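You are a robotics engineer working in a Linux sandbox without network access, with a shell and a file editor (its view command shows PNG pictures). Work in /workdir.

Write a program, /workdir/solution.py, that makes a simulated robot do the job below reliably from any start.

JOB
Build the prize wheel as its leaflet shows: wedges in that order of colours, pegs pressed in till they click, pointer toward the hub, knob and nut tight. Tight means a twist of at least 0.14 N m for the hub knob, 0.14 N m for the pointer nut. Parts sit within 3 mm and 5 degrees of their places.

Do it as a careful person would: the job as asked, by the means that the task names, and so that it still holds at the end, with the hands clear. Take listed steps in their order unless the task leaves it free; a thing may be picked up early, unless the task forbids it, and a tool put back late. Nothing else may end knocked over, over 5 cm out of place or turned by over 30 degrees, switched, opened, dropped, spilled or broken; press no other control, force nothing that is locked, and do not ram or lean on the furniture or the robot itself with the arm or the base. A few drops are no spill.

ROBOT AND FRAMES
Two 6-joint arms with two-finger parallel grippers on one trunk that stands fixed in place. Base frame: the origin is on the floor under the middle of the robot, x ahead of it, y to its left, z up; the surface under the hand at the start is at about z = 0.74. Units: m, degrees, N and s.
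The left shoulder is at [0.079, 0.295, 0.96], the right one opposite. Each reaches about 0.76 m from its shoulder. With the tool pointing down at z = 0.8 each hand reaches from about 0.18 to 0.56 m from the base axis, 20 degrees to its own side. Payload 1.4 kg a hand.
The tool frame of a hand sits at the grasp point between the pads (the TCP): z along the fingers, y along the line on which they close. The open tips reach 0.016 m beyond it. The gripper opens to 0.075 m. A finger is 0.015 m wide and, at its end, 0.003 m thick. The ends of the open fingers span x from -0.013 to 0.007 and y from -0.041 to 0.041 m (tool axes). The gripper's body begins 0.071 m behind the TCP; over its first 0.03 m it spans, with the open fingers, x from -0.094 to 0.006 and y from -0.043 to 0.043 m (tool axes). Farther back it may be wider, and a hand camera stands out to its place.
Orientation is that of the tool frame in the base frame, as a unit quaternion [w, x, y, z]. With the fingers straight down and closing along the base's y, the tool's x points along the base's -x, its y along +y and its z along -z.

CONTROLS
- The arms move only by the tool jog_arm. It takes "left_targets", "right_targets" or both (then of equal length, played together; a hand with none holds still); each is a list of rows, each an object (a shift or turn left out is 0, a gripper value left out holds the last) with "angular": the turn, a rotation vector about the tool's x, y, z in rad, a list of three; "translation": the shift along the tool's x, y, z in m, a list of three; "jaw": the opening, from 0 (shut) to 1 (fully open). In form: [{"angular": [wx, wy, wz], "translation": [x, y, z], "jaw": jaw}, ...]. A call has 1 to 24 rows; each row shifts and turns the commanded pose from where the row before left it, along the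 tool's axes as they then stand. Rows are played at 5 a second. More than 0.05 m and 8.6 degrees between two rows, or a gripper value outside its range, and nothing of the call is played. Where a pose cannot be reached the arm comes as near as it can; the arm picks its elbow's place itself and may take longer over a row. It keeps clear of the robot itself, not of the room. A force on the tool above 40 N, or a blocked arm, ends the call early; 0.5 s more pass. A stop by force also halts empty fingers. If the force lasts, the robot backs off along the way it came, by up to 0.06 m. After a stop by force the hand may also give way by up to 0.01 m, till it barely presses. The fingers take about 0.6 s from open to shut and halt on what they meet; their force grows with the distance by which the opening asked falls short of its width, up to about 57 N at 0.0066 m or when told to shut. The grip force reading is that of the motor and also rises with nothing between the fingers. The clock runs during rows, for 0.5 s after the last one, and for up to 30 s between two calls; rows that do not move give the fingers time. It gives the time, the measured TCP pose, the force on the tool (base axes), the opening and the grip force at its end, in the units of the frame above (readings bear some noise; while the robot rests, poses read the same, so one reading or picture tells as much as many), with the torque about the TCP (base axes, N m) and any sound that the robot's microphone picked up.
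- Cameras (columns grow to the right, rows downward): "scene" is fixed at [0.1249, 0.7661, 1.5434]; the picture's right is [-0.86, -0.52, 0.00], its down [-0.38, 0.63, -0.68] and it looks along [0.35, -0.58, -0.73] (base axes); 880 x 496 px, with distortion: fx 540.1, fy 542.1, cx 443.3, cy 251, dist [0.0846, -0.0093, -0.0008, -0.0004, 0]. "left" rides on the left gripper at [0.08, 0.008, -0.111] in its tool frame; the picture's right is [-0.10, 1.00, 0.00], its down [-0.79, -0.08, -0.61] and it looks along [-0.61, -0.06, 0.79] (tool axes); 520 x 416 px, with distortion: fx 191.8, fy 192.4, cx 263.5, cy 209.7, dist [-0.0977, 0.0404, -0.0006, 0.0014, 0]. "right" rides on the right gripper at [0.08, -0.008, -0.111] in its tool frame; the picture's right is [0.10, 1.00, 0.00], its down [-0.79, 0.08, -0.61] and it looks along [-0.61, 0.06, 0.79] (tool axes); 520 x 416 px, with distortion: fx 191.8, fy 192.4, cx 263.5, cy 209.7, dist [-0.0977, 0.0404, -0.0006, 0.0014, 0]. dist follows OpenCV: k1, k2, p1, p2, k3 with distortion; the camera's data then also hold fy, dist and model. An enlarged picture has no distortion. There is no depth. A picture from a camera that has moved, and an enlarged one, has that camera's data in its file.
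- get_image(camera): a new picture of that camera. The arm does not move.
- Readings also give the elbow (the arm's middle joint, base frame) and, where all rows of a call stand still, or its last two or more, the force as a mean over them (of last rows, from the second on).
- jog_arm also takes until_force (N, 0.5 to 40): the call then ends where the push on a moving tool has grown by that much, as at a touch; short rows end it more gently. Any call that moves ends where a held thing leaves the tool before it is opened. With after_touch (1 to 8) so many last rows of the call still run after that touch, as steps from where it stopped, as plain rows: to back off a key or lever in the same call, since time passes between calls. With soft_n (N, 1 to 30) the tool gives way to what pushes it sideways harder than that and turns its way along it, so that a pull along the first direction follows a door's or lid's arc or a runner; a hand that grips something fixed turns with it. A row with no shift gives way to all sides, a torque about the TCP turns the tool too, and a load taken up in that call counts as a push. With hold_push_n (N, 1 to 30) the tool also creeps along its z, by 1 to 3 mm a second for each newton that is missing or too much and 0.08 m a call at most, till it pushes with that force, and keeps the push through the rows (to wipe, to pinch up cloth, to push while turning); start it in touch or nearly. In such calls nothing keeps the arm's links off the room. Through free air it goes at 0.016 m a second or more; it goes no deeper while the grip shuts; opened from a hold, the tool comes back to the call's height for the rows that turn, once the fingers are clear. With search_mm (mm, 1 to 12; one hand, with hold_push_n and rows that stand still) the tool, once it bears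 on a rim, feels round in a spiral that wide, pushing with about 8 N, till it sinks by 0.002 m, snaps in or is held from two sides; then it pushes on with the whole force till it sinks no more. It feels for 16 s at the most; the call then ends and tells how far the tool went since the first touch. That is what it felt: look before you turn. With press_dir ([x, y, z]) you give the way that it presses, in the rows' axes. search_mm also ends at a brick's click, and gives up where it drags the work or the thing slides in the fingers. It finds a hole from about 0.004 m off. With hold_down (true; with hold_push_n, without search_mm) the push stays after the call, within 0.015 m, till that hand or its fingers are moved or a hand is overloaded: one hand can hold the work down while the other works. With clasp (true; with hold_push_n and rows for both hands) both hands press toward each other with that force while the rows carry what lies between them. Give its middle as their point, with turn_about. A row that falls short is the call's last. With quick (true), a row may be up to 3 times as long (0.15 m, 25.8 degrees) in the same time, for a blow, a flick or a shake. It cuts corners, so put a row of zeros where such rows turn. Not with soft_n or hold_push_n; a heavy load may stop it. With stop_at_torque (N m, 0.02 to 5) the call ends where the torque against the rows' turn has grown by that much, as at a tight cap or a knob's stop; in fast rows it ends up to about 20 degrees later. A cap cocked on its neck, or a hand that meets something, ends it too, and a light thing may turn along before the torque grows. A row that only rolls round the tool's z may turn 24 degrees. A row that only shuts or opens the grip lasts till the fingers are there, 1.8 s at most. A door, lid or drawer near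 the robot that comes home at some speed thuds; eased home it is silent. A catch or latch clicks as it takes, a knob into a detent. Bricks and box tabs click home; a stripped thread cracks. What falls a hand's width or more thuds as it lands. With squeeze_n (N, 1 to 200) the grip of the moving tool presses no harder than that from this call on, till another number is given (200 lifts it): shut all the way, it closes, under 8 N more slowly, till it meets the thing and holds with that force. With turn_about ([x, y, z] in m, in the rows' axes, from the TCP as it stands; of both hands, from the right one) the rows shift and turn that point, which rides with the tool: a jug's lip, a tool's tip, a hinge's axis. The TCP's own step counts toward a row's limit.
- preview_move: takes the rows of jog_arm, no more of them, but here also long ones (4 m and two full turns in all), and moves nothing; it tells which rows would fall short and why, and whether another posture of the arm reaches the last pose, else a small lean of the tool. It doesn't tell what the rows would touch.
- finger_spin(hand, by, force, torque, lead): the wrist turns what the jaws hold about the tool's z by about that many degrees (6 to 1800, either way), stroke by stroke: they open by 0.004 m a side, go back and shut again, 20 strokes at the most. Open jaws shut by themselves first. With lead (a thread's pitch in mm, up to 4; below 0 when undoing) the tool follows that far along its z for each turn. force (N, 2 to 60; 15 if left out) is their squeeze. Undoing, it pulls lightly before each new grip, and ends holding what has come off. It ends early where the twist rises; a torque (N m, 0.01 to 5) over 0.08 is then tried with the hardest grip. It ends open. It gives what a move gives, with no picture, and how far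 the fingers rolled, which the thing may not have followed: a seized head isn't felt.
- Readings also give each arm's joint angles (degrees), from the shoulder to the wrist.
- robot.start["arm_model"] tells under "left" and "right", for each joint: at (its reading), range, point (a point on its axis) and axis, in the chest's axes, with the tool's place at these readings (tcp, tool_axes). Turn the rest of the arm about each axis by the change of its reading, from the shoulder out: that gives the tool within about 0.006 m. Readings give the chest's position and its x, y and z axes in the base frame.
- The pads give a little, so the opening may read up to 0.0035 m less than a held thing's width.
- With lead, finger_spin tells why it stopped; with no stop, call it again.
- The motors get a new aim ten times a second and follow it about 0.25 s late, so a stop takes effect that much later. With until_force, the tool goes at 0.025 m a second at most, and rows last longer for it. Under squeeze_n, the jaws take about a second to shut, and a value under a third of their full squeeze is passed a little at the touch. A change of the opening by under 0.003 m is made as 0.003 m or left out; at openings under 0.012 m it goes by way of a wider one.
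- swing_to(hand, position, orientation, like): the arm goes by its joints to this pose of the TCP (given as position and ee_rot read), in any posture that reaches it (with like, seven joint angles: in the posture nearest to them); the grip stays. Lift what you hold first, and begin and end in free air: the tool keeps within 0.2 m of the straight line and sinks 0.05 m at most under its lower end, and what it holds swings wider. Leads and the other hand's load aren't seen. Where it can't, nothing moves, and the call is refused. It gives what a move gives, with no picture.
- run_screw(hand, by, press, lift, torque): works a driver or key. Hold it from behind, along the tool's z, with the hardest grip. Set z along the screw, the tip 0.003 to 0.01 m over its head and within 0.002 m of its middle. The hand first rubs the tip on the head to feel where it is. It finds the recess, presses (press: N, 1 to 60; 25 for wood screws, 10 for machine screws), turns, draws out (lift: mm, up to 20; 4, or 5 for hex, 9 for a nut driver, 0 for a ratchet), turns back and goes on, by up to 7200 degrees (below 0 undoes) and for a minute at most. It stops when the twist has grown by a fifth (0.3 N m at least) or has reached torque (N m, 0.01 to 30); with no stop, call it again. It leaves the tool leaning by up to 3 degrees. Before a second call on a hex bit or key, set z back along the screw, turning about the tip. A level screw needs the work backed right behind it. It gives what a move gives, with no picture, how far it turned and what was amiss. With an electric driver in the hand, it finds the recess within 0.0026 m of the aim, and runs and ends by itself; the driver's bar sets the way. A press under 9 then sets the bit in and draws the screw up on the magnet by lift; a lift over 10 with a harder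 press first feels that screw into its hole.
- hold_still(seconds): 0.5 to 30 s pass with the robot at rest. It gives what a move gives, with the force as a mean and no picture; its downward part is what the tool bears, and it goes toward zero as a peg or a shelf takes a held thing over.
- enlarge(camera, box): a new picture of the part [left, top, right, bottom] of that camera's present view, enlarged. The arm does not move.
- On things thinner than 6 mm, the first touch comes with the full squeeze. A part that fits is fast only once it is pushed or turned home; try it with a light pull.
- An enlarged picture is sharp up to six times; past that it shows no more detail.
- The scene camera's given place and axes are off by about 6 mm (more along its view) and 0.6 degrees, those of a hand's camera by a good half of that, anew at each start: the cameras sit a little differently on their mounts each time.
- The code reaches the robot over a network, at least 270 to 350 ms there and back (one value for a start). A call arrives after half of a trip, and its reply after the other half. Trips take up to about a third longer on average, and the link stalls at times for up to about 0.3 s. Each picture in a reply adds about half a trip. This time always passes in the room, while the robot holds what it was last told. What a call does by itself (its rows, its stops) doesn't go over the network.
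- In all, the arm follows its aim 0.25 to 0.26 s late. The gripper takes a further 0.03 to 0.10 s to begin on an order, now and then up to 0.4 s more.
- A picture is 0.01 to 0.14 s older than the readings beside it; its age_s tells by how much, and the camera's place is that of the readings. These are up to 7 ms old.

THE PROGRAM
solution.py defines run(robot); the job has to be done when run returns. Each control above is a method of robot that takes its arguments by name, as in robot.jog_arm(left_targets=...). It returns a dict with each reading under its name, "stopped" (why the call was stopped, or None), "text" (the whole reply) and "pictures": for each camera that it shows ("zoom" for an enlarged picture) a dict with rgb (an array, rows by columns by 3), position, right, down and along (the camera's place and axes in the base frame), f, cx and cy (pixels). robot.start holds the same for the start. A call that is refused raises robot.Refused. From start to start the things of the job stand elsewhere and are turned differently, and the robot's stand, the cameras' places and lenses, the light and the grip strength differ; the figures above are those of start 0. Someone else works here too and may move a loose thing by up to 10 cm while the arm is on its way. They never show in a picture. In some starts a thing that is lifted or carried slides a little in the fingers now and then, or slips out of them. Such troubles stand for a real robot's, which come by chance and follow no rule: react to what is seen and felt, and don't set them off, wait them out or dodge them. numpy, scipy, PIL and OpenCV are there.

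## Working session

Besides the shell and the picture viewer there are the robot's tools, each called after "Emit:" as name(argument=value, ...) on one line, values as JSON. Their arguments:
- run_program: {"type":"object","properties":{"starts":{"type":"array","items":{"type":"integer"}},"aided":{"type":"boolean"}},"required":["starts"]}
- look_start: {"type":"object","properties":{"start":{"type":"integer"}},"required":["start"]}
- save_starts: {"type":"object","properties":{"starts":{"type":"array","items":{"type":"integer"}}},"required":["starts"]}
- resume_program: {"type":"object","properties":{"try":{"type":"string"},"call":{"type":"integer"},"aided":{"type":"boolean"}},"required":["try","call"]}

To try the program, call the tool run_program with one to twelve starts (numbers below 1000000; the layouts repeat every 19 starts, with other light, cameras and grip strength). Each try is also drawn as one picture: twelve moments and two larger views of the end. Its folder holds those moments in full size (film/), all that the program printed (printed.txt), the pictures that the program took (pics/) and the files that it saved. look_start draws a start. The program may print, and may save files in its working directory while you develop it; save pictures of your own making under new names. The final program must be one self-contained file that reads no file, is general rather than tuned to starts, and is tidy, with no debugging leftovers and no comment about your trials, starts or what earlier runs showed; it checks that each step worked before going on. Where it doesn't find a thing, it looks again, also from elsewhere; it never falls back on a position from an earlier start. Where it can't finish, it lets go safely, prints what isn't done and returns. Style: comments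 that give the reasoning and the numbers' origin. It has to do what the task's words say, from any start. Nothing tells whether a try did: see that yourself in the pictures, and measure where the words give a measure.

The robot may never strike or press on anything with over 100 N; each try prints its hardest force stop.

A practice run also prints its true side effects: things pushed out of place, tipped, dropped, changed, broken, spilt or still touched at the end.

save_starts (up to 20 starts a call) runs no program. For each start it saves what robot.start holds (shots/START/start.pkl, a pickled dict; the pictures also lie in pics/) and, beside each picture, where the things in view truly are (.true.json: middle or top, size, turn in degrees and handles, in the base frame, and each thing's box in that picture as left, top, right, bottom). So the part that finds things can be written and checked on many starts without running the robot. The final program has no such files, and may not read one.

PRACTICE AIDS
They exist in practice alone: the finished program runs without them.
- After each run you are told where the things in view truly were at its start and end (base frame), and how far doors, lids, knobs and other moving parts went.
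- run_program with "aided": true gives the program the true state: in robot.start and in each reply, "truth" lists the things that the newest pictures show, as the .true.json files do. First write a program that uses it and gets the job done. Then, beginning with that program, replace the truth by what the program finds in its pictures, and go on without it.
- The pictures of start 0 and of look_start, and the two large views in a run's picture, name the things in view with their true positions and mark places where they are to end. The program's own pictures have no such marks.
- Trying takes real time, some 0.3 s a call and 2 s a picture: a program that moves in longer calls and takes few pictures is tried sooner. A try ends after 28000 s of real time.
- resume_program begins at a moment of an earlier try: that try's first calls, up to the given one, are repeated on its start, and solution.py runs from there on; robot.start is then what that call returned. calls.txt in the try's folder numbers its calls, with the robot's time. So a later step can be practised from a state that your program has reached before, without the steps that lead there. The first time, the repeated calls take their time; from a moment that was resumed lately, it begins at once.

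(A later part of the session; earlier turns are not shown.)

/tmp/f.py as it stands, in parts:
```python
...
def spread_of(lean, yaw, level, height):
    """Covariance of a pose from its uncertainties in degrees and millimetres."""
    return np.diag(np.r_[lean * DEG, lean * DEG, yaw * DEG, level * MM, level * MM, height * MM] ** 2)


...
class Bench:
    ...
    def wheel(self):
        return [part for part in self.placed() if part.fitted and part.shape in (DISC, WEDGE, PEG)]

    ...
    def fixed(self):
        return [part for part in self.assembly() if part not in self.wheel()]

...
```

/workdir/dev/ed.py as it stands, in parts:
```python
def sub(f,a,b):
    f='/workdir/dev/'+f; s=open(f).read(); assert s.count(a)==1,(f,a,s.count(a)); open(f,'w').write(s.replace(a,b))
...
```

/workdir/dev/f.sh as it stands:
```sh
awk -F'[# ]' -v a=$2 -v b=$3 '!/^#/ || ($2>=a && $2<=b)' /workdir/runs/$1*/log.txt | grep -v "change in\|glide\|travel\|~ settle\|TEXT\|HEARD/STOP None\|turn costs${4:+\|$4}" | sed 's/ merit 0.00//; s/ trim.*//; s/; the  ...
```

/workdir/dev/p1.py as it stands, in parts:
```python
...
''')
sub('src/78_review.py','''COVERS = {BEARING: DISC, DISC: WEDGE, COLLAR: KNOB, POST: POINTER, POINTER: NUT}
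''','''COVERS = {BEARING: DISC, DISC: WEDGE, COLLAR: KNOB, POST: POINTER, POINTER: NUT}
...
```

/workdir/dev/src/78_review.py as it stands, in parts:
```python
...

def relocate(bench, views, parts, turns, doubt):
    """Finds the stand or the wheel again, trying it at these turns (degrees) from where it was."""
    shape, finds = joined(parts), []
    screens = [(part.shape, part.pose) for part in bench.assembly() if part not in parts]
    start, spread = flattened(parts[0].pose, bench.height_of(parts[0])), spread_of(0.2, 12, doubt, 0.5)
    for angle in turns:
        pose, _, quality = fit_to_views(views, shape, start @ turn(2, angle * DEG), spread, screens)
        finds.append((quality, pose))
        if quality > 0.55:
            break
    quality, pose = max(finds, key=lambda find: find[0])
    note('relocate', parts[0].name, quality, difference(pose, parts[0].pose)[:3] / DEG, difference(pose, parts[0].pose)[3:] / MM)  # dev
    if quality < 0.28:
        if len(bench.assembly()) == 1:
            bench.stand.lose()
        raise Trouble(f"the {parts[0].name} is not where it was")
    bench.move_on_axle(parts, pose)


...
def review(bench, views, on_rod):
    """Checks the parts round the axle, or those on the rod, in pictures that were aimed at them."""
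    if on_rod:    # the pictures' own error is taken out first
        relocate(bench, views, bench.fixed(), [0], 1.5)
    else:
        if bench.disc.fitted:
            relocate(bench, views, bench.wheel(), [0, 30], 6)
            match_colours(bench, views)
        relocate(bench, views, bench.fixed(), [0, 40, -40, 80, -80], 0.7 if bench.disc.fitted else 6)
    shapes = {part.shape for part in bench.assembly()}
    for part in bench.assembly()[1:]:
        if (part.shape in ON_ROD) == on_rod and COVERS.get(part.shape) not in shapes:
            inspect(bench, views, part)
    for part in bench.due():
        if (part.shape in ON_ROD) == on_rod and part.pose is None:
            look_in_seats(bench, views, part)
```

View /workdir/runs/050_start38/film.png

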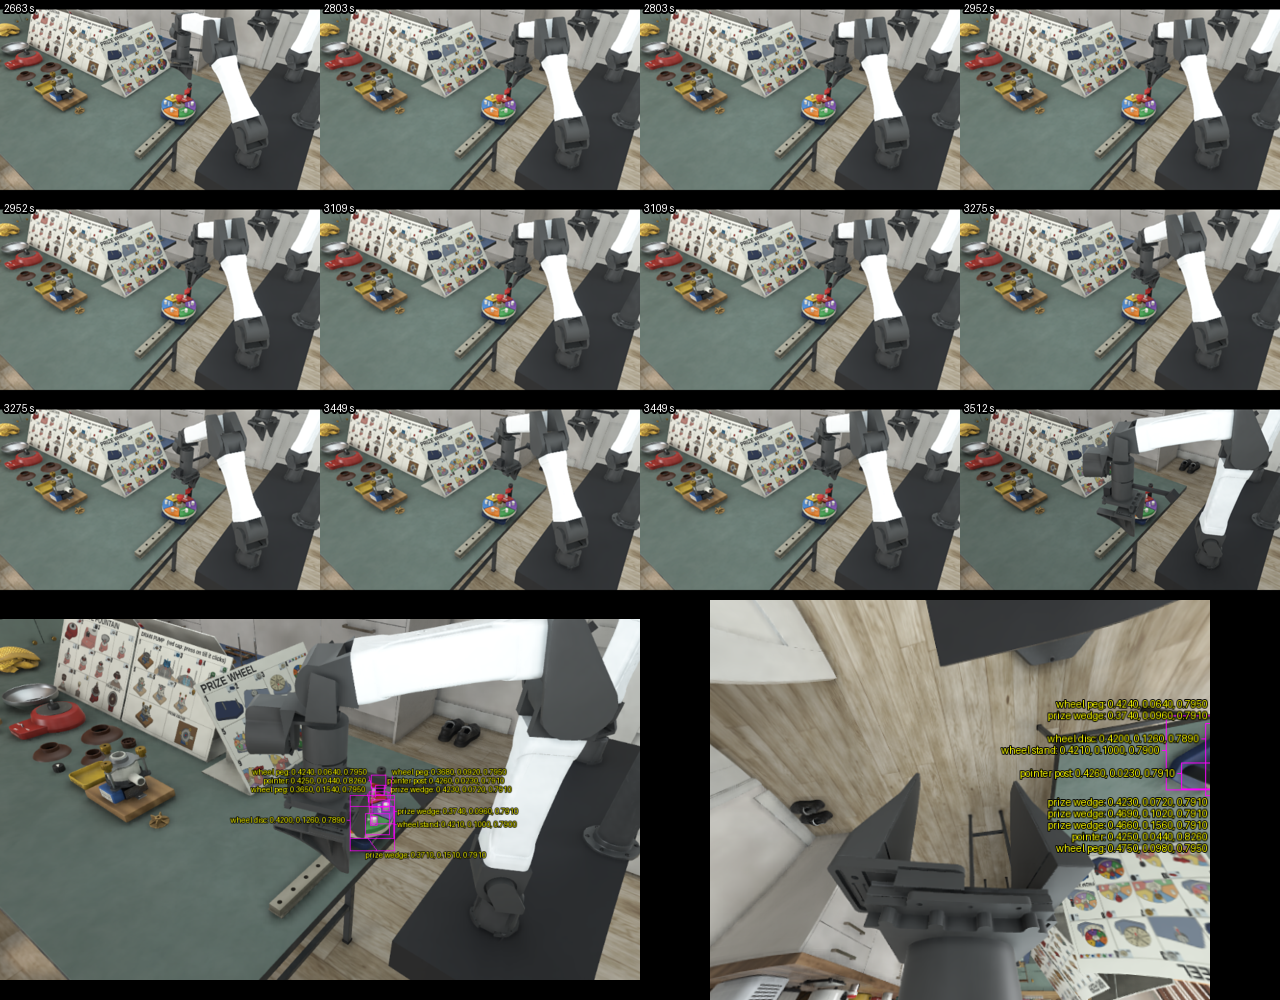

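```bash
cd /workdir/dev; cat > p2.py <<'EOF'
exec(open('ed.py').read())
sub('src/78_review.py','''def relocate(bench, views, parts, turns, doubt):
    """Finds the stand or the wheel again, trying it at these turns (degrees) from where it was."""
''','''def relocate(bench, views, parts, turns, yaw, doubt):
    """Finds the stand or the wheel again, trying it at these turns from where it was, give or take
    yaw degrees and doubt millimetres."""
''')
sub('src/78_review.py','spread_of(0.2, 12, doubt, 0.5)','spread_of(0.2, yaw, doubt, 0.5)')
sub('src/78_review.py','bench.fixed(), [0], 1.5)','bench.fixed(), [0], 0.3, 1.5)')
sub('src/78_review.py','bench.wheel(), [0, 30], 6)','bench.wheel(), [0, 30], 12, 6)')
sub('src/78_review.py','[0, 40, -40, 80, -80], 0.7 if','[0, 40, -40, 80, -80], 12, 0.7 if')
EOF
python3 p2.py; cd ..; python3 dev/final.py /tmp/f.py; python3 dev/build.py dev/spy.py dev/full.py
```

```text
undefined []
unused local colour_fit count
2499 lines; long: []
```

Emit:
run_program(starts=[48,50,51,53,41,44,45,46,52,54], aided=true)

```text
start 48: the program ran to its end; ended at 3178 s after 1389 calls; force stops 0; side effects: none; picture: runs/051_start48/film.png
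truly, at the start (base frame, m): wheel stand middle [0.629, 0.036, 0.79], turned -95.0 degrees; thrust bearing middle [0.372, -0.001, 0.746], turned -28.0 degrees; wheel disc middle [0.617, 0.313, 0.756], turned -88.0 degrees; prize wedge middle [0.634, -0.192, 0.746], turned -95.0 degrees; prize wedge middle [0.406, -0.257, 0.746], turned -165.0 degrees; prize wedge middle [0.556, -0.306, 0.746], turned 18.0 degrees; prize wedge middle [0.449, -0.053, 0.746], turned -24.0 degrees; prize wedge middle [0.652, -0.285, 0.746], turned -26.0 degrees; prize wedge middle [0.448, -0.154, 0.746], turned -76.0 degrees; hub collar middle [0.519, -0.032, 0.745], turned -157.0 degrees; pointer post middle [0.502, 0.284, 0.77], turned 72.0 degrees; pointer middle [0.473, 0.454, 0.745], turned 23.0 degrees; wheel peg middle [0.435, 0.017, 0.747], turned 89.0 degrees; wheel peg middle [0.455, 0.302, 0.747], turned 23.0 degrees; wheel peg middle [0.498, 0.235, 0.747], turned 163.0 degrees; wheel peg middle [0.401, 0.404, 0.747], turned 125.0 degrees
truly, at the end (base frame, m): wheel stand middle [0.414, -0.014, 0.79], turned -94.0 degrees; thrust bearing middle [0.416, 0.012, 0.767], turned 19.0 degrees; wheel disc middle [0.415, 0.012, 0.789], turned 86.0 degrees; prize wedge middle [0.412, -0.043, 0.791], turned -94.0 degrees; prize wedge middle [0.461, -0.018, 0.791], turned -34.0 degrees; prize wedge middle [0.465, 0.037, 0.791], turned 25.0 degrees; prize wedge middle [0.419, 0.067, 0.791], turned 86.0 degrees; prize wedge middle [0.369, 0.043, 0.791], turned 146.0 degrees; prize wedge middle [0.366, -0.012, 0.791], turned -154.0 degrees; hub collar middle [0.415, 0.012, 0.81], turned -130.0 degrees; pointer post middle [0.409, -0.091, 0.791], turned 56.0 degrees; pointer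 middle [0.41, -0.07, 0.826], turned -94.0 degrees; wheel peg middle [0.467, -0.022, 0.795], turned 65.0 degrees; wheel peg middle [0.419, 0.074, 0.795], turned 49.0 degrees; wheel peg middle [0.471, 0.039, 0.795], turned -27.0 degrees; wheel peg middle [0.364, 0.047, 0.795], turned 28.0 degrees
Mishap: the left arm was stopped at 413 s: stopped in row 5 (left hand): the held thing left the tool; the commanded pose is now the measured one.
Mishap: the left arm was stopped at 509 s: stopped in row 8 (left hand): the held thing left the tool; the commanded pose is now the measured one.
The prize wheel is built.

start 50: the program ran to its end; ended at 1829 s after 707 calls; force stops 0; side effects: pw yellow on the floor; pw red is still touched; picture: runs/051_start50/film.png
truly, at the start (base frame, m): wheel stand middle [0.541, -0.02, 0.79], turned -84.0 degrees; thrust bearing middle [0.309, -0.269, 0.746], turned 50.0 degrees; wheel disc middle [0.514, 0.2, 0.756], turned -160.0 degrees; prize wedge middle [0.579, -0.185, 0.746], turned 44.0 degrees; prize wedge middle [0.377, -0.32, 0.746], turned 177.0 degrees; prize wedge middle [0.49, -0.346, 0.746], turned 67.0 degrees; prize wedge middle [0.41, -0.155, 0.746], turned -177.0 degrees; prize wedge middle [0.589, -0.299, 0.746], turned 179.0 degrees; prize wedge middle [0.471, -0.245, 0.746], turned 96.0 degrees; hub collar middle [0.354, -0.013, 0.745], turned -143.0 degrees; pointer post middle [0.66, 0.163, 0.77], turned 171.0 degrees; pointer middle [0.423, 0.401, 0.745], turned -18.0 degrees; wheel peg middle [0.39, 0.337, 0.747], turned 97.0 degrees; wheel peg middle [0.42, 0.256, 0.747], turned 148.0 degrees; wheel peg middle [0.321, 0.235, 0.747], turned 44.0 degrees; wheel peg middle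 [0.432, -0.015, 0.747], turned -129.0 degrees
truly, at the end (base frame, m): wheel stand middle [0.381, -0.074, 0.79], turned -76.0 degrees; wheel disc middle [0.374, -0.048, 0.789], turned 108.0 degrees; prize wedge middle [0.118, -0.067, 0.146], turned -125.0 degrees; prize wedge middle [0.301, -0.52, 0.006], turned -159.0 degrees; prize wedge middle [0.318, -0.037, 0.791], turned 169.0 degrees; prize wedge middle [0.335, -0.093, 0.791], turned -128.0 degrees; prize wedge middle [0.428, -0.011, 0.794], turned 35.0 degrees; prize wedge middle [0.425, -0.069, 0.795], turned -21.0 degrees; hub collar middle [0.427, 0.104, 0.745], turned -146.0 degrees; pointer post middle [0.66, 0.163, 0.77], turned 171.0 degrees; pointer middle [0.423, 0.401, 0.745], turned -18.0 degrees; wheel peg middle [0.39, 0.337, 0.747], turned 97.0 degrees; wheel peg middle [0.42, 0.256, 0.747], turned 148.0 degrees; wheel peg middle [0.429, -0.286, 0.747], turned -145.0 degrees; wheel peg middle [0.396, -0.196, 0.747], turned -85.0 degrees; hub knob middle [0.379, -0.244, 0.754], turned 51.0 degrees
Mishap: the red wedge is nowhere to be seen.
Mishap: the yellow wedge is nowhere to be seen.
Mishap: the disc is not where it was.
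Mishap: the disc is not where it was.
Mishap: the disc is not where it was.
Mishap: the disc is not where it was.
Mishap: the disc is not where it was.
Not done: red wedge, yellow wedge, orange wedge, green wedge, peg 1, peg 2, peg 3, peg 4, peg 5, peg 6, collar, knob, post, pointer, nut

start 51: the program ran to its end; ended at 2857 s after 1264 calls; force stops 0; side effects: none; picture: runs/051_start51/film.png
truly, at the start (base frame, m): wheel stand middle [0.575, 0.033, 0.79], turned -81.0 degrees; thrust bearing middle [0.301, 0.241, 0.746], turned -14.0 degrees; wheel disc middle [0.556, 0.354, 0.756], turned 21.0 degrees; prize wedge middle [0.576, -0.137, 0.746], turned -179.0 degrees; prize wedge middle [0.327, -0.256, 0.746], turned 28.0 degrees; prize wedge middle [0.451, -0.274, 0.746], turned -77.0 degrees; prize wedge middle [0.383, -0.126, 0.746], turned 179.0 degrees; prize wedge middle [0.557, -0.255, 0.746], turned -21.0 degrees; prize wedge middle [0.474, -0.133, 0.746], turned 127.0 degrees; hub collar middle [0.391, 0.05, 0.745], turned 166.0 degrees; pointer post middle [0.406, 0.258, 0.77], turned 133.0 degrees; pointer middle [0.446, 0.145, 0.745], turned -9.0 degrees; wheel peg middle [0.396, 0.357, 0.747], turned 93.0 degrees; wheel peg middle [0.397, 0.438, 0.747], turned 133.0 degrees; wheel peg middle [0.375, 0.391, 0.747], turned 83.0 degrees; wheel peg middle [0.306, 0.161, 0.747], turned -126.0 degrees
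truly, at the end (base frame, m): wheel stand middle [0.369, 0.001, 0.79], turned -77.0 degrees; wheel disc middle [0.363, 0.026, 0.789], turned 43.0 degrees; prize wedge middle [0.375, -0.027, 0.791], turned -77.0 degrees; prize wedge middle [0.415, 0.01, 0.791], turned -17.0 degrees; prize wedge middle [0.403, 0.063, 0.791], turned 43.0 degrees; prize wedge middle [0.351, 0.079, 0.791], turned 103.0 degrees; prize wedge middle [0.311, 0.042, 0.791], turned 163.0 degrees; prize wedge middle [0.323, -0.012, 0.791], turned -138.0 degrees; hub collar middle [0.363, 0.026, 0.81], turned 133.0 degrees; pointer post middle [0.387, -0.073, 0.791], turned 98.0 degrees; pointer middle [0.382, -0.054, 0.826], turned -78.0 degrees; wheel peg middle [0.423, 0.008, 0.795], turned -151.0 degrees; wheel peg middle [0.318, -0.016, 0.795], turned 156.0 degrees; wheel peg middle [0.409, 0.068, 0.795], turned 153.0 degrees; wheel peg middle [0.377, -0.034, 0.795], turned -142.0 degrees; wheel peg middle [0.304, 0.045, 0.795], turned -99.0 degrees
Mishap: the nut is not where it was.
The prize wheel is built.

start 53: the program ran to its end; ended at 3063 s after 1326 calls; force stops 0; side effects: none; picture: runs/051_start53/film.png
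truly, at the start (base frame, m): wheel stand middle [0.54, -0.031, 0.79], turned -90.0 degrees; thrust bearing middle [0.439, 0.289, 0.746], turned 142.0 degrees; wheel disc middle [0.575, 0.18, 0.756], turned -86.0 degrees; prize wedge middle [0.582, -0.201, 0.746], turned 78.0 degrees; prize wedge middle [0.388, -0.306, 0.746], turned 34.0 degrees; prize wedge middle [0.489, -0.321, 0.746], turned -179.0 degrees; prize wedge middle [0.384, -0.188, 0.746], turned -165.0 degrees; prize wedge middle [0.581, -0.309, 0.746], turned 114.0 degrees; prize wedge middle [0.484, -0.213, 0.746], turned 11.0 degrees; hub collar middle [0.395, -0.008, 0.745], turned -114.0 degrees; pointer post middle [0.437, 0.087, 0.77], turned -29.0 degrees; pointer middle [0.44, 0.221, 0.745], turned 3.0 degrees; wheel peg middle [0.401, 0.136, 0.747], turned 107.0 degrees; wheel peg middle [0.571, 0.34, 0.747], turned 115.0 degrees; wheel peg middle [0.334, 0.036, 0.747], turned 0.0 degrees; wheel peg middle [0.309, -0.04, 0.747], turned -60.0 degrees
truly, at the end (base frame, m): wheel stand middle [0.389, -0.112, 0.79], turned -85.0 degrees; thrust bearing middle [0.387, -0.087, 0.767], turned 85.0 degrees; wheel disc middle [0.387, -0.086, 0.789], turned -146.0 degrees; prize wedge middle [0.391, -0.141, 0.791], turned -86.0 degrees; prize wedge middle [0.436, -0.11, 0.791], turned -26.0 degrees; prize wedge middle [0.432, -0.056, 0.791], turned 34.0 degrees; prize wedge middle [0.384, -0.031, 0.791], turned 94.0 degrees; prize wedge middle [0.338, -0.062, 0.791], turned 154.0 degrees; prize wedge middle [0.342, -0.117, 0.791], turned -146.0 degrees; hub collar middle [0.387, -0.087, 0.81], turned -167.0 degrees; pointer post middle [0.397, -0.188, 0.791], turned -50.0 degrees; pointer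 middle [0.394, -0.168, 0.826], turned -85.0 degrees; wheel peg middle [0.392, -0.148, 0.795], turned -96.0 degrees; wheel peg middle [0.332, -0.059, 0.795], turned 113.0 degrees; wheel peg middle [0.336, -0.121, 0.795], turned 100.0 degrees; wheel peg middle [0.383, -0.024, 0.795], turned -151.0 degrees
The prize wheel is built.

start 41: the program ran to its end; ended at 3221 s after 1384 calls; force stops 0; side effects: none; picture: runs/051_start41/film.png
truly, at the start (base frame, m): wheel stand middle [0.559, -0.034, 0.79], turned -89.0 degrees; thrust bearing middle [0.681, 0.072, 0.746], turned -123.0 degrees; wheel disc middle [0.559, 0.238, 0.756], turned 23.0 degrees; prize wedge middle [0.556, -0.193, 0.746], turned -171.0 degrees; prize wedge middle [0.319, -0.358, 0.746], turned 40.0 degrees; prize wedge middle [0.471, -0.286, 0.746], turned 179.0 degrees; prize wedge middle [0.328, -0.247, 0.746], turned -135.0 degrees; prize wedge middle [0.584, -0.324, 0.746], turned -154.0 degrees; prize wedge middle [0.373, -0.085, 0.746], turned -177.0 degrees; hub collar middle [0.602, 0.101, 0.745], turned 141.0 degrees; pointer post middle [0.487, -0.216, 0.77], turned 158.0 degrees; pointer middle [0.371, 0.367, 0.745], turned -90.0 degrees; wheel peg middle [0.423, 0.021, 0.747], turned -75.0 degrees; wheel peg middle [0.418, 0.208, 0.747], turned 36.0 degrees; wheel peg middle [0.455, 0.016, 0.747], turned -75.0 degrees; wheel peg middle [0.43, 0.101, 0.747], turned -147.0 degrees
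truly, at the end (base frame, m): wheel stand middle [0.395, -0.052, 0.79], turned -89.0 degrees; thrust bearing middle [0.395, -0.027, 0.767], turned -173.0 degrees; wheel disc middle [0.395, -0.027, 0.789], turned -150.0 degrees; prize wedge middle [0.395, -0.081, 0.791], turned -90.0 degrees; prize wedge middle [0.442, -0.054, 0.791], turned -30.0 degrees; prize wedge middle [0.442, 0.001, 0.791], turned 30.0 degrees; prize wedge middle [0.394, 0.028, 0.791], turned 90.0 degrees; prize wedge middle [0.347, 0.001, 0.791], turned 150.0 degrees; prize wedge middle [0.348, -0.054, 0.791], turned -150.0 degrees; hub collar middle [0.395, -0.027, 0.81], turned 140.0 degrees; pointer post middle [0.397, -0.129, 0.791], turned -178.0 degrees; pointer middle [0.396, -0.109, 0.826], turned -89.0 degrees; wheel peg middle [0.395, -0.089, 0.795], turned 52.0 degrees; wheel peg middle [0.341, -0.058, 0.795], turned -68.0 degrees; wheel peg middle [0.395, 0.035, 0.795], turned -79.0 degrees; wheel peg middle [0.341, 0.004, 0.795], turned 20.0 degrees
Mishap: the peg 5 is not where it was.
Mishap: the bearing lies too far off for this grip.
Mishap: the right arm was stopped at 999 s: stopped in row 4 (right hand): the held thing left the tool; the commanded pose is now the measured one.
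The prize wheel is built.

start 44: the program ran to its end; ended at 3225 s after 1391 calls; force stops 0; side effects: none; picture: runs/051_start44/film.png
truly, at the start (base frame, m): wheel stand middle [0.54, 0.019, 0.79], turned -90.0 degrees; thrust bearing middle [0.422, -0.026, 0.746], turned 65.0 degrees; wheel disc middle [0.599, 0.372, 0.756], turned 118.0 degrees; prize wedge middle [0.623, -0.134, 0.746], turned 176.0 degrees; prize wedge middle [0.375, -0.274, 0.746], turned -171.0 degrees; prize wedge middle [0.496, -0.263, 0.746], turned -170.0 degrees; prize wedge middle [0.392, -0.134, 0.746], turned 174.0 degrees; prize wedge middle [0.591, -0.267, 0.746], turned 59.0 degrees; prize wedge middle [0.526, -0.154, 0.746], turned 172.0 degrees; hub collar middle [0.433, 0.04, 0.745], turned 31.0 degrees; pointer post middle [0.631, 0.101, 0.77], turned -177.0 degrees; pointer middle [0.44, 0.248, 0.745], turned 154.0 degrees; wheel peg middle [0.328, 0.084, 0.747], turned 104.0 degrees; wheel peg middle [0.463, 0.165, 0.747], turned 172.0 degrees; wheel peg middle [0.637, 0.183, 0.747], turned -159.0 degrees; wheel peg middle [0.353, 0.011, 0.747], turned -129.0 degrees
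truly, at the end (base frame, m): wheel stand middle [0.375, -0.088, 0.79], turned -89.0 degrees; thrust bearing middle [0.375, -0.061, 0.767], turned 15.0 degrees; wheel disc middle [0.375, -0.061, 0.789], turned -30.0 degrees; prize wedge middle [0.375, -0.116, 0.791], turned -90.0 degrees; prize wedge middle [0.422, -0.089, 0.791], turned -30.0 degrees; prize wedge middle [0.423, -0.034, 0.791], turned 30.0 degrees; prize wedge middle [0.375, -0.007, 0.791], turned 90.0 degrees; prize wedge middle [0.328, -0.034, 0.791], turned 150.0 degrees; prize wedge middle [0.328, -0.088, 0.791], turned -150.0 degrees; hub collar middle [0.375, -0.061, 0.81], turned 0.0 degrees; pointer post middle [0.376, -0.164, 0.791], turned 137.0 degrees; pointer middle [0.376, -0.144, 0.826], turned -91.0 degrees; wheel peg middle [0.321, -0.092, 0.795], turned 53.0 degrees; wheel peg middle [0.429, -0.03, 0.795], turned -40.0 degrees; wheel peg middle [0.375, -0.123, 0.795], turned -6.0 degrees; wheel peg middle [0.429, -0.092, 0.795], turned 40.0 degrees
The prize wheel is built.

start 45: the program ran to its end; ended at 3094 s after 1328 calls; force stops 0; side effects: none; picture: runs/051_start45/film.png
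truly, at the start (base frame, m): wheel stand middle [0.562, -0.034, 0.79], turned -95.0 degrees; thrust bearing middle [0.328, -0.053, 0.746], turned 117.0 degrees; wheel disc middle [0.6, 0.289, 0.756], turned 12.0 degrees; prize wedge middle [0.594, -0.234, 0.746], turned -76.0 degrees; prize wedge middle [0.376, -0.319, 0.746], turned 178.0 degrees; prize wedge middle [0.466, -0.336, 0.746], turned 122.0 degrees; prize wedge middle [0.396, -0.204, 0.746], turned 166.0 degrees; prize wedge middle [0.582, -0.336, 0.746], turned 19.0 degrees; prize wedge middle [0.479, -0.22, 0.746], turned 170.0 degrees; hub collar middle [0.304, 0.098, 0.745], turned 153.0 degrees; pointer post middle [0.425, -0.054, 0.77], turned 55.0 degrees; pointer middle [0.406, 0.142, 0.745], turned -83.0 degrees; wheel peg middle [0.317, 0.015, 0.747], turned -70.0 degrees; wheel peg middle [0.307, 0.171, 0.747], turned 163.0 degrees; wheel peg middle [0.419, 0.266, 0.747], turned -160.0 degrees; wheel peg middle [0.471, 0.294, 0.747], turned 162.0 degrees
truly, at the end (base frame, m): wheel stand middle [0.438, -0.068, 0.79], turned -84.0 degrees; wheel disc middle [0.435, -0.042, 0.789], turned -145.0 degrees; prize wedge middle [0.44, -0.096, 0.791], turned -85.0 degrees; prize wedge middle [0.485, -0.066, 0.791], turned -25.0 degrees; prize wedge middle [0.48, -0.011, 0.791], turned 35.0 degrees; prize wedge middle [0.431, 0.012, 0.791], turned 95.0 degrees; prize wedge middle [0.386, -0.019, 0.791], turned 155.0 degrees; prize wedge middle [0.39, -0.073, 0.791], turned -145.0 degrees; hub collar middle [0.435, -0.042, 0.81], turned 35.0 degrees; pointer post middle [0.446, -0.144, 0.791], turned 19.0 degrees; pointer middle [0.444, -0.124, 0.826], turned -85.0 degrees; wheel peg middle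 [0.379, -0.015, 0.795], turned 69.0 degrees; wheel peg middle [0.43, 0.02, 0.795], turned 61.0 degrees; wheel peg middle [0.44, -0.104, 0.795], turned 41.0 degrees; wheel peg middle [0.384, -0.077, 0.795], turned 101.0 degrees; wheel peg middle [0.486, -0.007, 0.795], turned 112.0 degrees
The prize wheel is built.

start 46: the program ran to its end; ended at 3240 s after 1441 calls; force stops 0; side effects: none; picture: runs/051_start46/film.png
truly, at the start (base frame, m): wheel stand middle [0.63, -0.036, 0.79], turned -89.0 degrees; thrust bearing middle [0.416, -0.073, 0.746], turned 168.0 degrees; wheel disc middle [0.66, 0.227, 0.756], turned 127.0 degrees; prize wedge middle [0.715, -0.208, 0.746], turned 176.0 degrees; prize wedge middle [0.468, -0.296, 0.746], turned 176.0 degrees; prize wedge middle [0.559, -0.347, 0.746], turned -41.0 degrees; prize wedge middle [0.445, -0.179, 0.746], turned -178.0 degrees; prize wedge middle [0.668, -0.34, 0.746], turned -173.0 degrees; prize wedge middle [0.575, -0.23, 0.746], turned 17.0 degrees; hub collar middle [0.524, -0.13, 0.745], turned -5.0 degrees; pointer post middle [0.507, 0.312, 0.77], turned 154.0 degrees; pointer middle [0.485, 0.015, 0.745], turned -15.0 degrees; wheel peg middle [0.544, 0.434, 0.747], turned -171.0 degrees; wheel peg middle [0.507, 0.067, 0.747], turned 170.0 degrees; wheel peg middle [0.479, -0.078, 0.747], turned -164.0 degrees; wheel peg middle [0.478, 0.356, 0.747], turned 72.0 degrees
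truly, at the end (base frame, m): wheel stand middle [0.461, -0.15, 0.79], turned -84.0 degrees; thrust bearing middle [0.459, -0.124, 0.767], turned 148.0 degrees; wheel disc middle [0.458, -0.124, 0.789], turned 156.0 degrees; prize wedge middle [0.464, -0.178, 0.791], turned -84.0 degrees; prize wedge middle [0.508, -0.146, 0.791], turned -24.0 degrees; prize wedge middle [0.503, -0.091, 0.791], turned 36.0 degrees; prize wedge middle [0.453, -0.069, 0.791], turned 96.0 degrees; prize wedge middle [0.408, -0.102, 0.791], turned 156.0 degrees; prize wedge middle [0.414, -0.156, 0.791], turned -144.0 degrees; hub collar middle [0.459, -0.124, 0.81], turned 14.0 degrees; pointer post middle [0.47, -0.225, 0.791], turned 133.0 degrees; pointer middle [0.468, -0.206, 0.826], turned -84.0 degrees; wheel peg middle [0.452, -0.062, 0.795], turned -135.0 degrees; wheel peg middle [0.408, -0.16, 0.795], turned -148.0 degrees; wheel peg middle [0.515, -0.149, 0.795], turned -59.0 degrees; wheel peg middle [0.508, -0.087, 0.795], turned -85.0 degrees
The prize wheel is built.

start 52: the program ran to its end; ended at 3292 s after 1456 calls; force stops 0; side effects: none; picture: runs/051_start52/film.png
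truly, at the start (base frame, m): wheel stand middle [0.6, 0.119, 0.79], turned -88.0 degrees; thrust bearing middle [0.415, 0.029, 0.746], turned -84.0 degrees; wheel disc middle [0.639, 0.411, 0.756], turned 62.0 degrees; prize wedge middle [0.631, -0.087, 0.746], turned -150.0 degrees; prize wedge middle [0.414, -0.188, 0.746], turned 164.0 degrees; prize wedge middle [0.521, -0.178, 0.746], turned -173.0 degrees; prize wedge middle [0.438, -0.062, 0.746], turned -172.0 degrees; prize wedge middle [0.61, -0.192, 0.746], turned -80.0 degrees; prize wedge middle [0.543, -0.045, 0.746], turned -180.0 degrees; hub collar middle [0.452, 0.214, 0.745], turned -108.0 degrees; pointer post middle [0.432, 0.143, 0.77], turned -76.0 degrees; pointer middle [0.447, 0.576, 0.745], turned 93.0 degrees; wheel peg middle [0.591, 0.256, 0.747], turned -149.0 degrees; wheel peg middle [0.493, 0.152, 0.747], turned 145.0 degrees; wheel peg middle [0.469, 0.32, 0.747], turned -134.0 degrees; wheel peg middle [0.371, 0.494, 0.747], turned 101.0 degrees
truly, at the end (base frame, m): wheel stand middle [0.423, 0.102, 0.79], turned -89.0 degrees; thrust bearing middle [0.422, 0.128, 0.767], turned -148.0 degrees; wheel disc middle [0.422, 0.128, 0.789], turned -149.0 degrees; prize wedge middle [0.424, 0.074, 0.791], turned -89.0 degrees; prize wedge middle [0.471, 0.102, 0.791], turned -29.0 degrees; prize wedge middle [0.469, 0.157, 0.791], turned 31.0 degrees; prize wedge middle [0.422, 0.184, 0.791], turned 91.0 degrees; prize wedge middle [0.375, 0.155, 0.791], turned 151.0 degrees; prize wedge middle [0.376, 0.1, 0.791], turned -149.0 degrees; hub collar middle [0.422, 0.128, 0.81], turned -119.0 degrees; pointer post middle [0.424, 0.026, 0.791], turned -145.0 degrees; pointer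 middle [0.423, 0.046, 0.826], turned -90.0 degrees; wheel peg middle [0.368, 0.158, 0.795], turned 93.0 degrees; wheel peg middle [0.424, 0.066, 0.795], turned -6.0 degrees; wheel peg middle [0.421, 0.19, 0.795], turned -6.0 degrees; wheel peg middle [0.369, 0.096, 0.795], turned -53.0 degrees
Mishap: the peg 4 did not click.
The prize wheel is built.

start 54: the program ran to its end; ended at 3393 s after 1490 calls; force stops 0; side effects: none; picture: runs/051_start54/film.png
truly, at the start (base frame, m): wheel stand middle [0.617, 0.069, 0.79], turned -90.0 degrees; thrust bearing middle [0.476, 0.081, 0.746], turned 140.0 degrees; wheel disc middle [0.609, 0.321, 0.756], turned -85.0 degrees; prize wedge middle [0.655, -0.11, 0.746], turned 167.0 degrees; prize wedge middle [0.398, -0.244, 0.746], turned -95.0 degrees; prize wedge middle [0.513, -0.21, 0.746], turned 17.0 degrees; prize wedge middle [0.436, -0.117, 0.746], turned -179.0 degrees; prize wedge middle [0.655, -0.211, 0.746], turned 91.0 degrees; prize wedge middle [0.525, -0.1, 0.746], turned 178.0 degrees; hub collar middle [0.591, -0.142, 0.745], turned -111.0 degrees; pointer post middle [0.592, -0.097, 0.77], turned 70.0 degrees; pointer middle [0.399, 0.086, 0.745], turned 36.0 degrees; wheel peg middle [0.465, 0.457, 0.747], turned -10.0 degrees; wheel peg middle [0.484, 0.387, 0.747], turned 40.0 degrees; wheel peg middle [0.453, 0.267, 0.747], turned 133.0 degrees; wheel peg middle [0.361, 0.422, 0.747], turned 45.0 degrees
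truly, at the end (base frame, m): wheel stand middle [0.414, 0.042, 0.79], turned -91.0 degrees; thrust bearing middle [0.414, 0.068, 0.767], turned 121.0 degrees; wheel disc middle [0.414, 0.068, 0.789], turned -91.0 degrees; prize wedge middle [0.413, 0.013, 0.791], turned -91.0 degrees; prize wedge middle [0.461, 0.04, 0.791], turned -31.0 degrees; prize wedge middle [0.462, 0.095, 0.791], turned 29.0 degrees; prize wedge middle [0.415, 0.123, 0.791], turned 89.0 degrees; prize wedge middle [0.367, 0.096, 0.791], turned 149.0 degrees; prize wedge middle [0.366, 0.041, 0.791], turned -151.0 degrees; hub collar middle [0.414, 0.068, 0.81], turned -136.0 degrees; pointer post middle [0.412, -0.034, 0.791], turned 92.0 degrees; pointer middle [0.413, -0.014, 0.826], turned -91.0 degrees; wheel peg middle [0.413, 0.006, 0.795], turned -164.0 degrees; wheel peg middle [0.36, 0.038, 0.795], turned 144.0 degrees; wheel peg middle [0.468, 0.098, 0.795], turned 138.0 degrees; wheel peg middle [0.361, 0.1, 0.795], turned 110.0 degrees
Mishap: the peg 5 does not go in.
The prize wheel is built.
```

```bash
cd /workdir; W=150 bash dev/f.sh 051_start50 27 420 "~ \|settle\|CHECK\|lower" | head -150
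```

```text
#55 calibrated 0.23
#55 SITE [368.4 -60.2 0.7] ['orange wedge', 'peg 5', 'peg 6', 'collar']
#55 PLAN collar left cost 2.94 final False tilt 0.00 width 24.00 span 24.00
#60 spot collar q 0.79 merit 0.73 [-0.2 -0.2 1.8] [-0.2 1.6 -0.9]
#63 reach collar [-0.8 0.9 -0.6]
#64 gap 22.50 of 24.00
#67 held collar q 0.77 [1.4 1.3 -0.0] [-0.0 -0.2 -1.4]
#69 T collar(427,104,5 y0 t0)
#70 SITE [368.4 -60.2 0.7] ['orange wedge', 'peg 5', 'peg 6']
#70 PLAN orange wedge right cost 3.76 final False tilt 0.00 width 66.60 span 66.60
#75 spot orange wedge q 0.92 merit 0.89 [0.0 0.0 0.0] [-0.7 -0.4 -1.0]
#78 reach orange wedge [-0.3 -0.4 1.2]
#79 gap 65.50 of 66.60
#82 held orange wedge q 0.93 [0.0 -0.6 0.2] [-0.0 0.6 -0.3]
#85 T wedge(512,-179,6 y122 t0)
#86 SITE [368.4 -60.2 0.7] ['peg 5', 'peg 6']
#86 PLAN peg 5 right cost 5.66 final False tilt 10.00 width 14.00 span 14.00
#89 spot peg 5 q 0.92 merit 0.91 [0.0 -0.0 -0.3] [-1.4 -0.9 0.2]
#93 reach peg 5 [-1.2 -0.9 0.3]
#94 gap 12.60 of 14.00
#97 held peg 5 q 0.87 [-0.0 0.4 -0.4] [0.6 0.3 1.0]
#101 SITE [368.4 -60.2 0.7] ['peg 6']
#101 PLAN peg 6 right cost 6.17 final False tilt 0.00 width 14.00 span 14.00
#104 spot peg 6 q 0.90 merit 0.89 [-0.0 -0.1 -0.5] [-0.7 -0.1 0.7]
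#107 reach peg 6 [-1.8 -0.7 -0.5]
#108 gap 12.90 of 14.00
#111 held peg 6 q 0.92 [0.2 0.1 0.1] [0.5 -0.1 0.7]
#114 T peg(429,-286,7 y-145 t91)
#115 SITE [368.4 -60.2 0.7] []
#115 HOVER stand right 0.51
#118 sight stand q 0.67 [0.1 -0.3 0.2] [-0.3 -0.2 1.9]
#122 reach stand [-0.9 -0.9 1.5]
#123 gap 9.70 of 10.00
#124 T stand(386,-70,50 y-83 t0)
#125 T stand(382,-72,50 y-84 t0)
#125 slid [9.0 -35.1 -11.1 8.9 4.2 1.4]
#128 sight stand q 0.68 [0.2 -0.1 1.4] [-2.1 0.2 -1.1]
#128 PLAN bearing right cost 0.05 final True tilt 0.00 width 32.00 span 32.00
#131 spot bearing q 0.55 merit 0.51 [0.4 0.2 -0.3] [0.0 0.2 -1.1]
#134 reach bearing [-1.4 0.0 -0.5]
#135 gap 30.80 of 32.00
#138 held bearing q 0.79 [-1.0 1.4 0.1] [-0.9 -0.1 -0.3]
#139 sight stand q 0.76 [0.1 0.3 0.2] [0.7 -0.9 -0.1]
#144 probe sunk 3.82 [-1.6 -1.1] [-5.0 -3.0 -0.7]
#145 probe sunk 6.17 [-1.7 -1.1] [-2.7 -1.8 0.4]
#150 T bearing(378,-46,27 y0 t0)
#152 spot bearing q 0.74 merit 0.62 [0.7 -0.8 -0.7] [-0.1 -0.1 -1.7]
#152 PLAN disc left cost 0.06 final True tilt 8.00 width 28.00 span 28.00
#157 spot disc q 0.72 merit 0.66 [-0.0 -0.2 -0.0] [0.3 0.8 -0.1]
#160 reach disc [-1.0 -0.2 0.5]
#161 gap 27.60 of 28.00
#164 held disc q 0.73 [-0.1 -0.0 -0.1] [0.4 0.0 -0.2]
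#165 sight stand q 0.60 [-0.4 -0.3 0.2] [0.7 1.1 -1.3]
#172 probe sunk 0.54 [-0.1 0.6] [1.6 -0.3 -0.2]
#173 probe sunk 5.40 [-1.1 1.8] [-2.6 3.1 -2.5]
#180 spot disc q 0.72 merit 0.68 [-0.3 -0.4 0.0] [-0.3 -0.5 0.1]
#180 PLAN purple wedge right cost 0.72 final True tilt 0.00 width 50.00 span 50.00
#185 spot purple wedge q 0.91 merit 0.89 [0.0 -0.1 -0.2] [-0.6 0.4 0.1]
#190 reach purple wedge [-1.4 0.0 0.9]
#191 gap 49.00 of 50.00
#194 held purple wedge q 0.82 [0.1 -0.1 0.0] [-0.7 -0.0 -0.3]
#195 sight disc q 0.65 [0.1 -0.1 -0.1] [-1.4 -2.2 1.0]
#199 wedge in [4.0 8.1 1.8 1.5 -0.8 -0.2]
#202 spot purple wedge q 0.87 merit 0.83 [-0.3 0.6 -0.0] [1.1 -0.6 0.2]
#202 PLAN orange wedge right cost 1.05 final True tilt 0.00 width 50.00 span 50.00
#205 spot orange wedge q 0.91 merit 0.88 [0.1 -0.2 0.3] [-0.6 0.6 1.2]
#209 reach orange wedge [-2.8 -0.7 -2.0]
#211 gap 49.00 of 50.00
#214 held orange wedge q 0.76 [-0.3 -0.7 0.1] [0.4 0.9 -0.6]
#215 sight disc q 0.61 [-0.1 0.2 0.2] [1.1 1.3 0.0]
#221 wedge in [2.2 -14.5 2.1 -0.6 -0.0 -0.3]
#224 spot orange wedge q 0.83 merit 0.80 [0.7 0.0 0.1] [-1.7 1.1 0.9]
#224 PLAN red wedge right cost 1.63 final True tilt 16.00 width 50.00 span 50.00
#227 spot red wedge q 0.83 merit 0.81 [-0.1 -0.2 -0.0] [-0.2 0.7 0.7]
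#230 reach red wedge [1.1 0.5 3.2]
#233 gap 48.80 of 50.00
#237 held red wedge q 0.80 [-0.5 -0.3 0.0] [-0.9 0.3 0.6]
#238 sight disc q 0.70 [0.1 -0.1 0.6] [0.1 -1.1 -0.1]
#244 wedge in [-19.8 4.6 2.1 -0.0 -0.2 0.3]
#247 spot red wedge q 0.90 merit 0.86 [0.6 -0.3 -0.8] [-0.8 0.7 0.0]
#247 PLAN green wedge right cost 3.23 final True tilt 8.00 width 50.00 span 50.00
#250 spot green wedge q 0.89 merit 0.87 [0.2 -0.1 -0.3] [2.3 0.7 0.4]
#258 reach green wedge [-2.0 0.1 -2.5]
#260 gap 49.00 of 50.00
#263 held green wedge q 0.73 [-0.3 -0.8 -0.5] [-1.6 0.6 0.0]
#264 sight disc q 0.63 [0.0 0.1 -0.6] [-0.6 0.5 0.2]
#270 wedge in [8.2 -2.5 2.7 -0.6 0.9 0.1]
#271 T wedge(422,-14,51 y38 t0)
#273 spot green wedge q 0.90 merit 0.86 [-0.3 -0.3 0.2] [-1.2 1.3 0.3]
#273 PLAN yellow wedge right cost 2.42 final True tilt 8.00 width 50.00 span 50.00
#276 spot yellow wedge q 0.85 merit 0.84 [-0.1 0.1 -0.2] [0.1 0.5 0.2]
#279 reach yellow wedge [-1.8 0.5 -1.0]
#280 T wedge(374,-320,6 y177 t0)
#280 gap 49.00 of 50.00
#283 held yellow wedge q 0.71 [-0.4 -0.5 -0.0] [0.5 0.3 -0.7]
#284 sight disc q 0.55 [0.0 -0.1 0.4] [0.5 -0.6 -0.2]
#288 wedge in [-11.8 6.9 0.0 -0.2 -1.2 0.4]
#289 T stand(383,-73,52 y-85 t1) bearing(380,-47,29 y0 t1) disc(380,-47,51 y156 t1) wedge(335,-78,52 y-145 t1) wedge(425,-15,54 y36 t1) wedge(374,10,5
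#290 T stand(376,-81,77 y-84 t1) bearing(372,-55,53 y0 t1) disc(373,-55,75 y156 t1) wedge(328,-86,78 y-144 t1) wedge(378,-112,78 y-84 t1) wedge(417,-2
#291 spot yellow wedge q 0.15 merit 0.08 [1.1 0.7 -1.5] [2.0 -2.7 6.2]
#292 T stand(381,-74,50 y-76 t0) bearing(374,-49,27 y0 t0) disc(374,-48,49 y96 t0) wedge(118,-67,-594 y-125 t180) wedge(301,-520,-734 y-159 t180) wedg
#292 HEARD/STOP thud, thud None
#300 relocate disc 0.34 [-0.1 -0.0 -1.5] [-4.6 -1.7 -0.3]
#300 relocate stand 0.57 [0.1 0.2 7.1] [0.3 0.1 0.7]
#300 inspect red wedge 0.67 0.00 [0.6 -0.2 0.1] [-0.5 -0.5 -9.7]
#300 inspect yellow wedge 0.51 0.00 [-1.1 -1.6 0.2] [0.4 -1.7 -5.5]
#300 inspect orange wedge 0.59 0.00 [0.5 0.5 -0.1] [-0.3 -0.4 -11.1]
#300 inspect green wedge 0.27 0.12 [5.9 -0.9 0.4] [-4.1 -0.1 -5.7]
#300 inspect purple wedge 0.71 0.68 [0.2 0.3 0.1] [-2.4 7.1 0.2]
#300 inspect red wedge 0.64 0.00 [0.5 -0.2 -0.2] [-0.6 -0.1 -10.9]
#300 inspect red wedge 0.46 0.00 [3.8 -0.8 1.1] [-2.4 2.8 -9.5]
#300 inspect red wedge 0.54 0.00 [0.9 -0.1 0.6] [-2.2 -0.2 -7.1]
#300 inspect red wedge 0.55 0.00 [0.7 -0.1 0.5] [-2.4 -0.2 -12.8]
#300 inspect red wedge 0.34 0.00 [-0.4 3.6 -0.5] [-4.6 -3.2 -8.8]
#300 inspect red wedge 0.55 0.00 [-5.1 -0.8 -15.4] [16.1 -5.4 -3.0]
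#300 inspect red wedge 0.71 0.00 [0.2 0.3 0.1] [-2.4 7.1 0.2]
#300 inspect red wedge 0.71 0.00 [0.1 0.4 0.1] [-2.5 7.0 -5.5]
#300 inspect red wedge 0.67 0.00 [1.2 0.1 0.2] [-0.5 -0.8 -9.2]
#300 inspect red wedge 0.61 0.00 [-0.3 0.3 0.6] [-0.9 -2.0 -12.3]
#300 inspect red wedge 0.51 0.00 [-1.2 -1.6 0.2] [0.4 -1.8 -5.4]
#300 inspect red wedge 0.35 0.00 [-4.1 -3.1 -1.0] [-0.6 -2.1 2.1]
#300 inspect yellow wedge 0.64 0.00 [0.5 -0.2 -0.2] [-0.6 -0.1 -10.9]
#300 inspect yellow wedge 0.46 0.00 [3.8 -0.8 1.1] [-2.4 2.8 -9.5]
#300 inspect yellow wedge 0.54 0.00 [0.9 -0.1 0.6] [-2.2 -0.2 -7.1]
#300 inspect yellow wedge 0.55 0.00 [0.7 -0.1 0.5] [-2.4 -0.2 -12.8]
#300 inspect yellow wedge 0.34 0.00 [-0.4 3.6 -0.5] [-4.6 -3.2 -8.8]
#300 inspect yellow wedge 0.55 0.00 [-5.1 -0.8 -15.4] [16.1 -5.4 -3.0]
#300 inspect yellow wedge 0.71 0.00 [0.2 0.3 0.1] [-2.4 7.1 0.2]
#300 inspect yellow wedge 0.71 0.00 [0.1 0.4 0.1] [-2.5 7.0 -5.5]
#300 inspect yellow wedge 0.67 0.00 [1.2 0.1 0.2] [-0.5 -0.8 -9.2]
#300 inspect yellow wedge 0.61 0.00 [-0.3 0.3 0.6] [-0.9 -2.0 -12.3]
#300 inspect yellow wedge 0.51 0.00 [-1.2 -1.6 0.2] [0.4 -1.8 -5.4]
#300 inspect yellow wedge 0.35 0.00 [-4.1 -3.1 -1.0] [-0.6 -2.1 2.1]
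#300 inspect orange wedge 0.64 0.00 [0.5 -0.2 -0.2] [-0.6 -0.1 -10.9]
#300 inspect orange wedge 0.46 0.00 [3.8 -0.8 1.1] [-2.4 2.8 -9.5]
#300 inspect orange wedge 0.54 0.00 [0.9 -0.1 0.6] [-2.2 -0.2 -7.1]
#300 inspect orange wedge 0.55 0.00 [0.7 -0.1 0.5] [-2.4 -0.2 -12.8]
#300 inspect orange wedge 0.34 0.00 [-0.4 3.6 -0.5] [-4.6 -3.2 -8.8]
#300 inspect orange wedge 0.55 0.00 [-5.1 -0.8 -15.4] [16.1 -5.4 -3.0]
#300 inspect orange wedge 0.71 0.00 [0.2 0.3 0.1] [-2.4 7.1 0.2]
#300 inspect orange wedge 0.71 0.00 [0.1 0.4 0.1] [-2.5 7.0 -5.5]
#300 inspect orange wedge 0.67 0.00 [1.2 0.1 0.2] [-0.5 -0.8 -9.2]
#300 inspect orange wedge 0.61 0.00 [-0.3 0.3 0.6] [-0.9 -2.0 -12.3]
#300 inspect orange wedge 0.51 0.00 [-1.2 -1.6 0.2] [0.4 -1.8 -5.4]
#300 inspect orange wedge 0.35 0.00 [-4.1 -3.1 -1.0] [-0.6 -2.1 2.1]
#300 inspect green wedge 0.64 0.00 [0.5 -0.2 -0.2] [-0.6 -0.1 -10.9]
#300 inspect green wedge 0.46 0.00 [3.8 -0.8 1.1] [-2.4 2.8 -9.5]
#300 inspect green wedge 0.54 0.07 [0.9 -0.1 0.6] [-2.2 -0.2 -7.1]
#300 inspect green wedge 0.55 0.07 [0.7 -0.1 0.5] [-2.4 -0.2 -12.8]
#300 inspect green wedge 0.34 0.15 [-0.4 3.6 -0.5] [-4.6 -3.2 -8.8]
```

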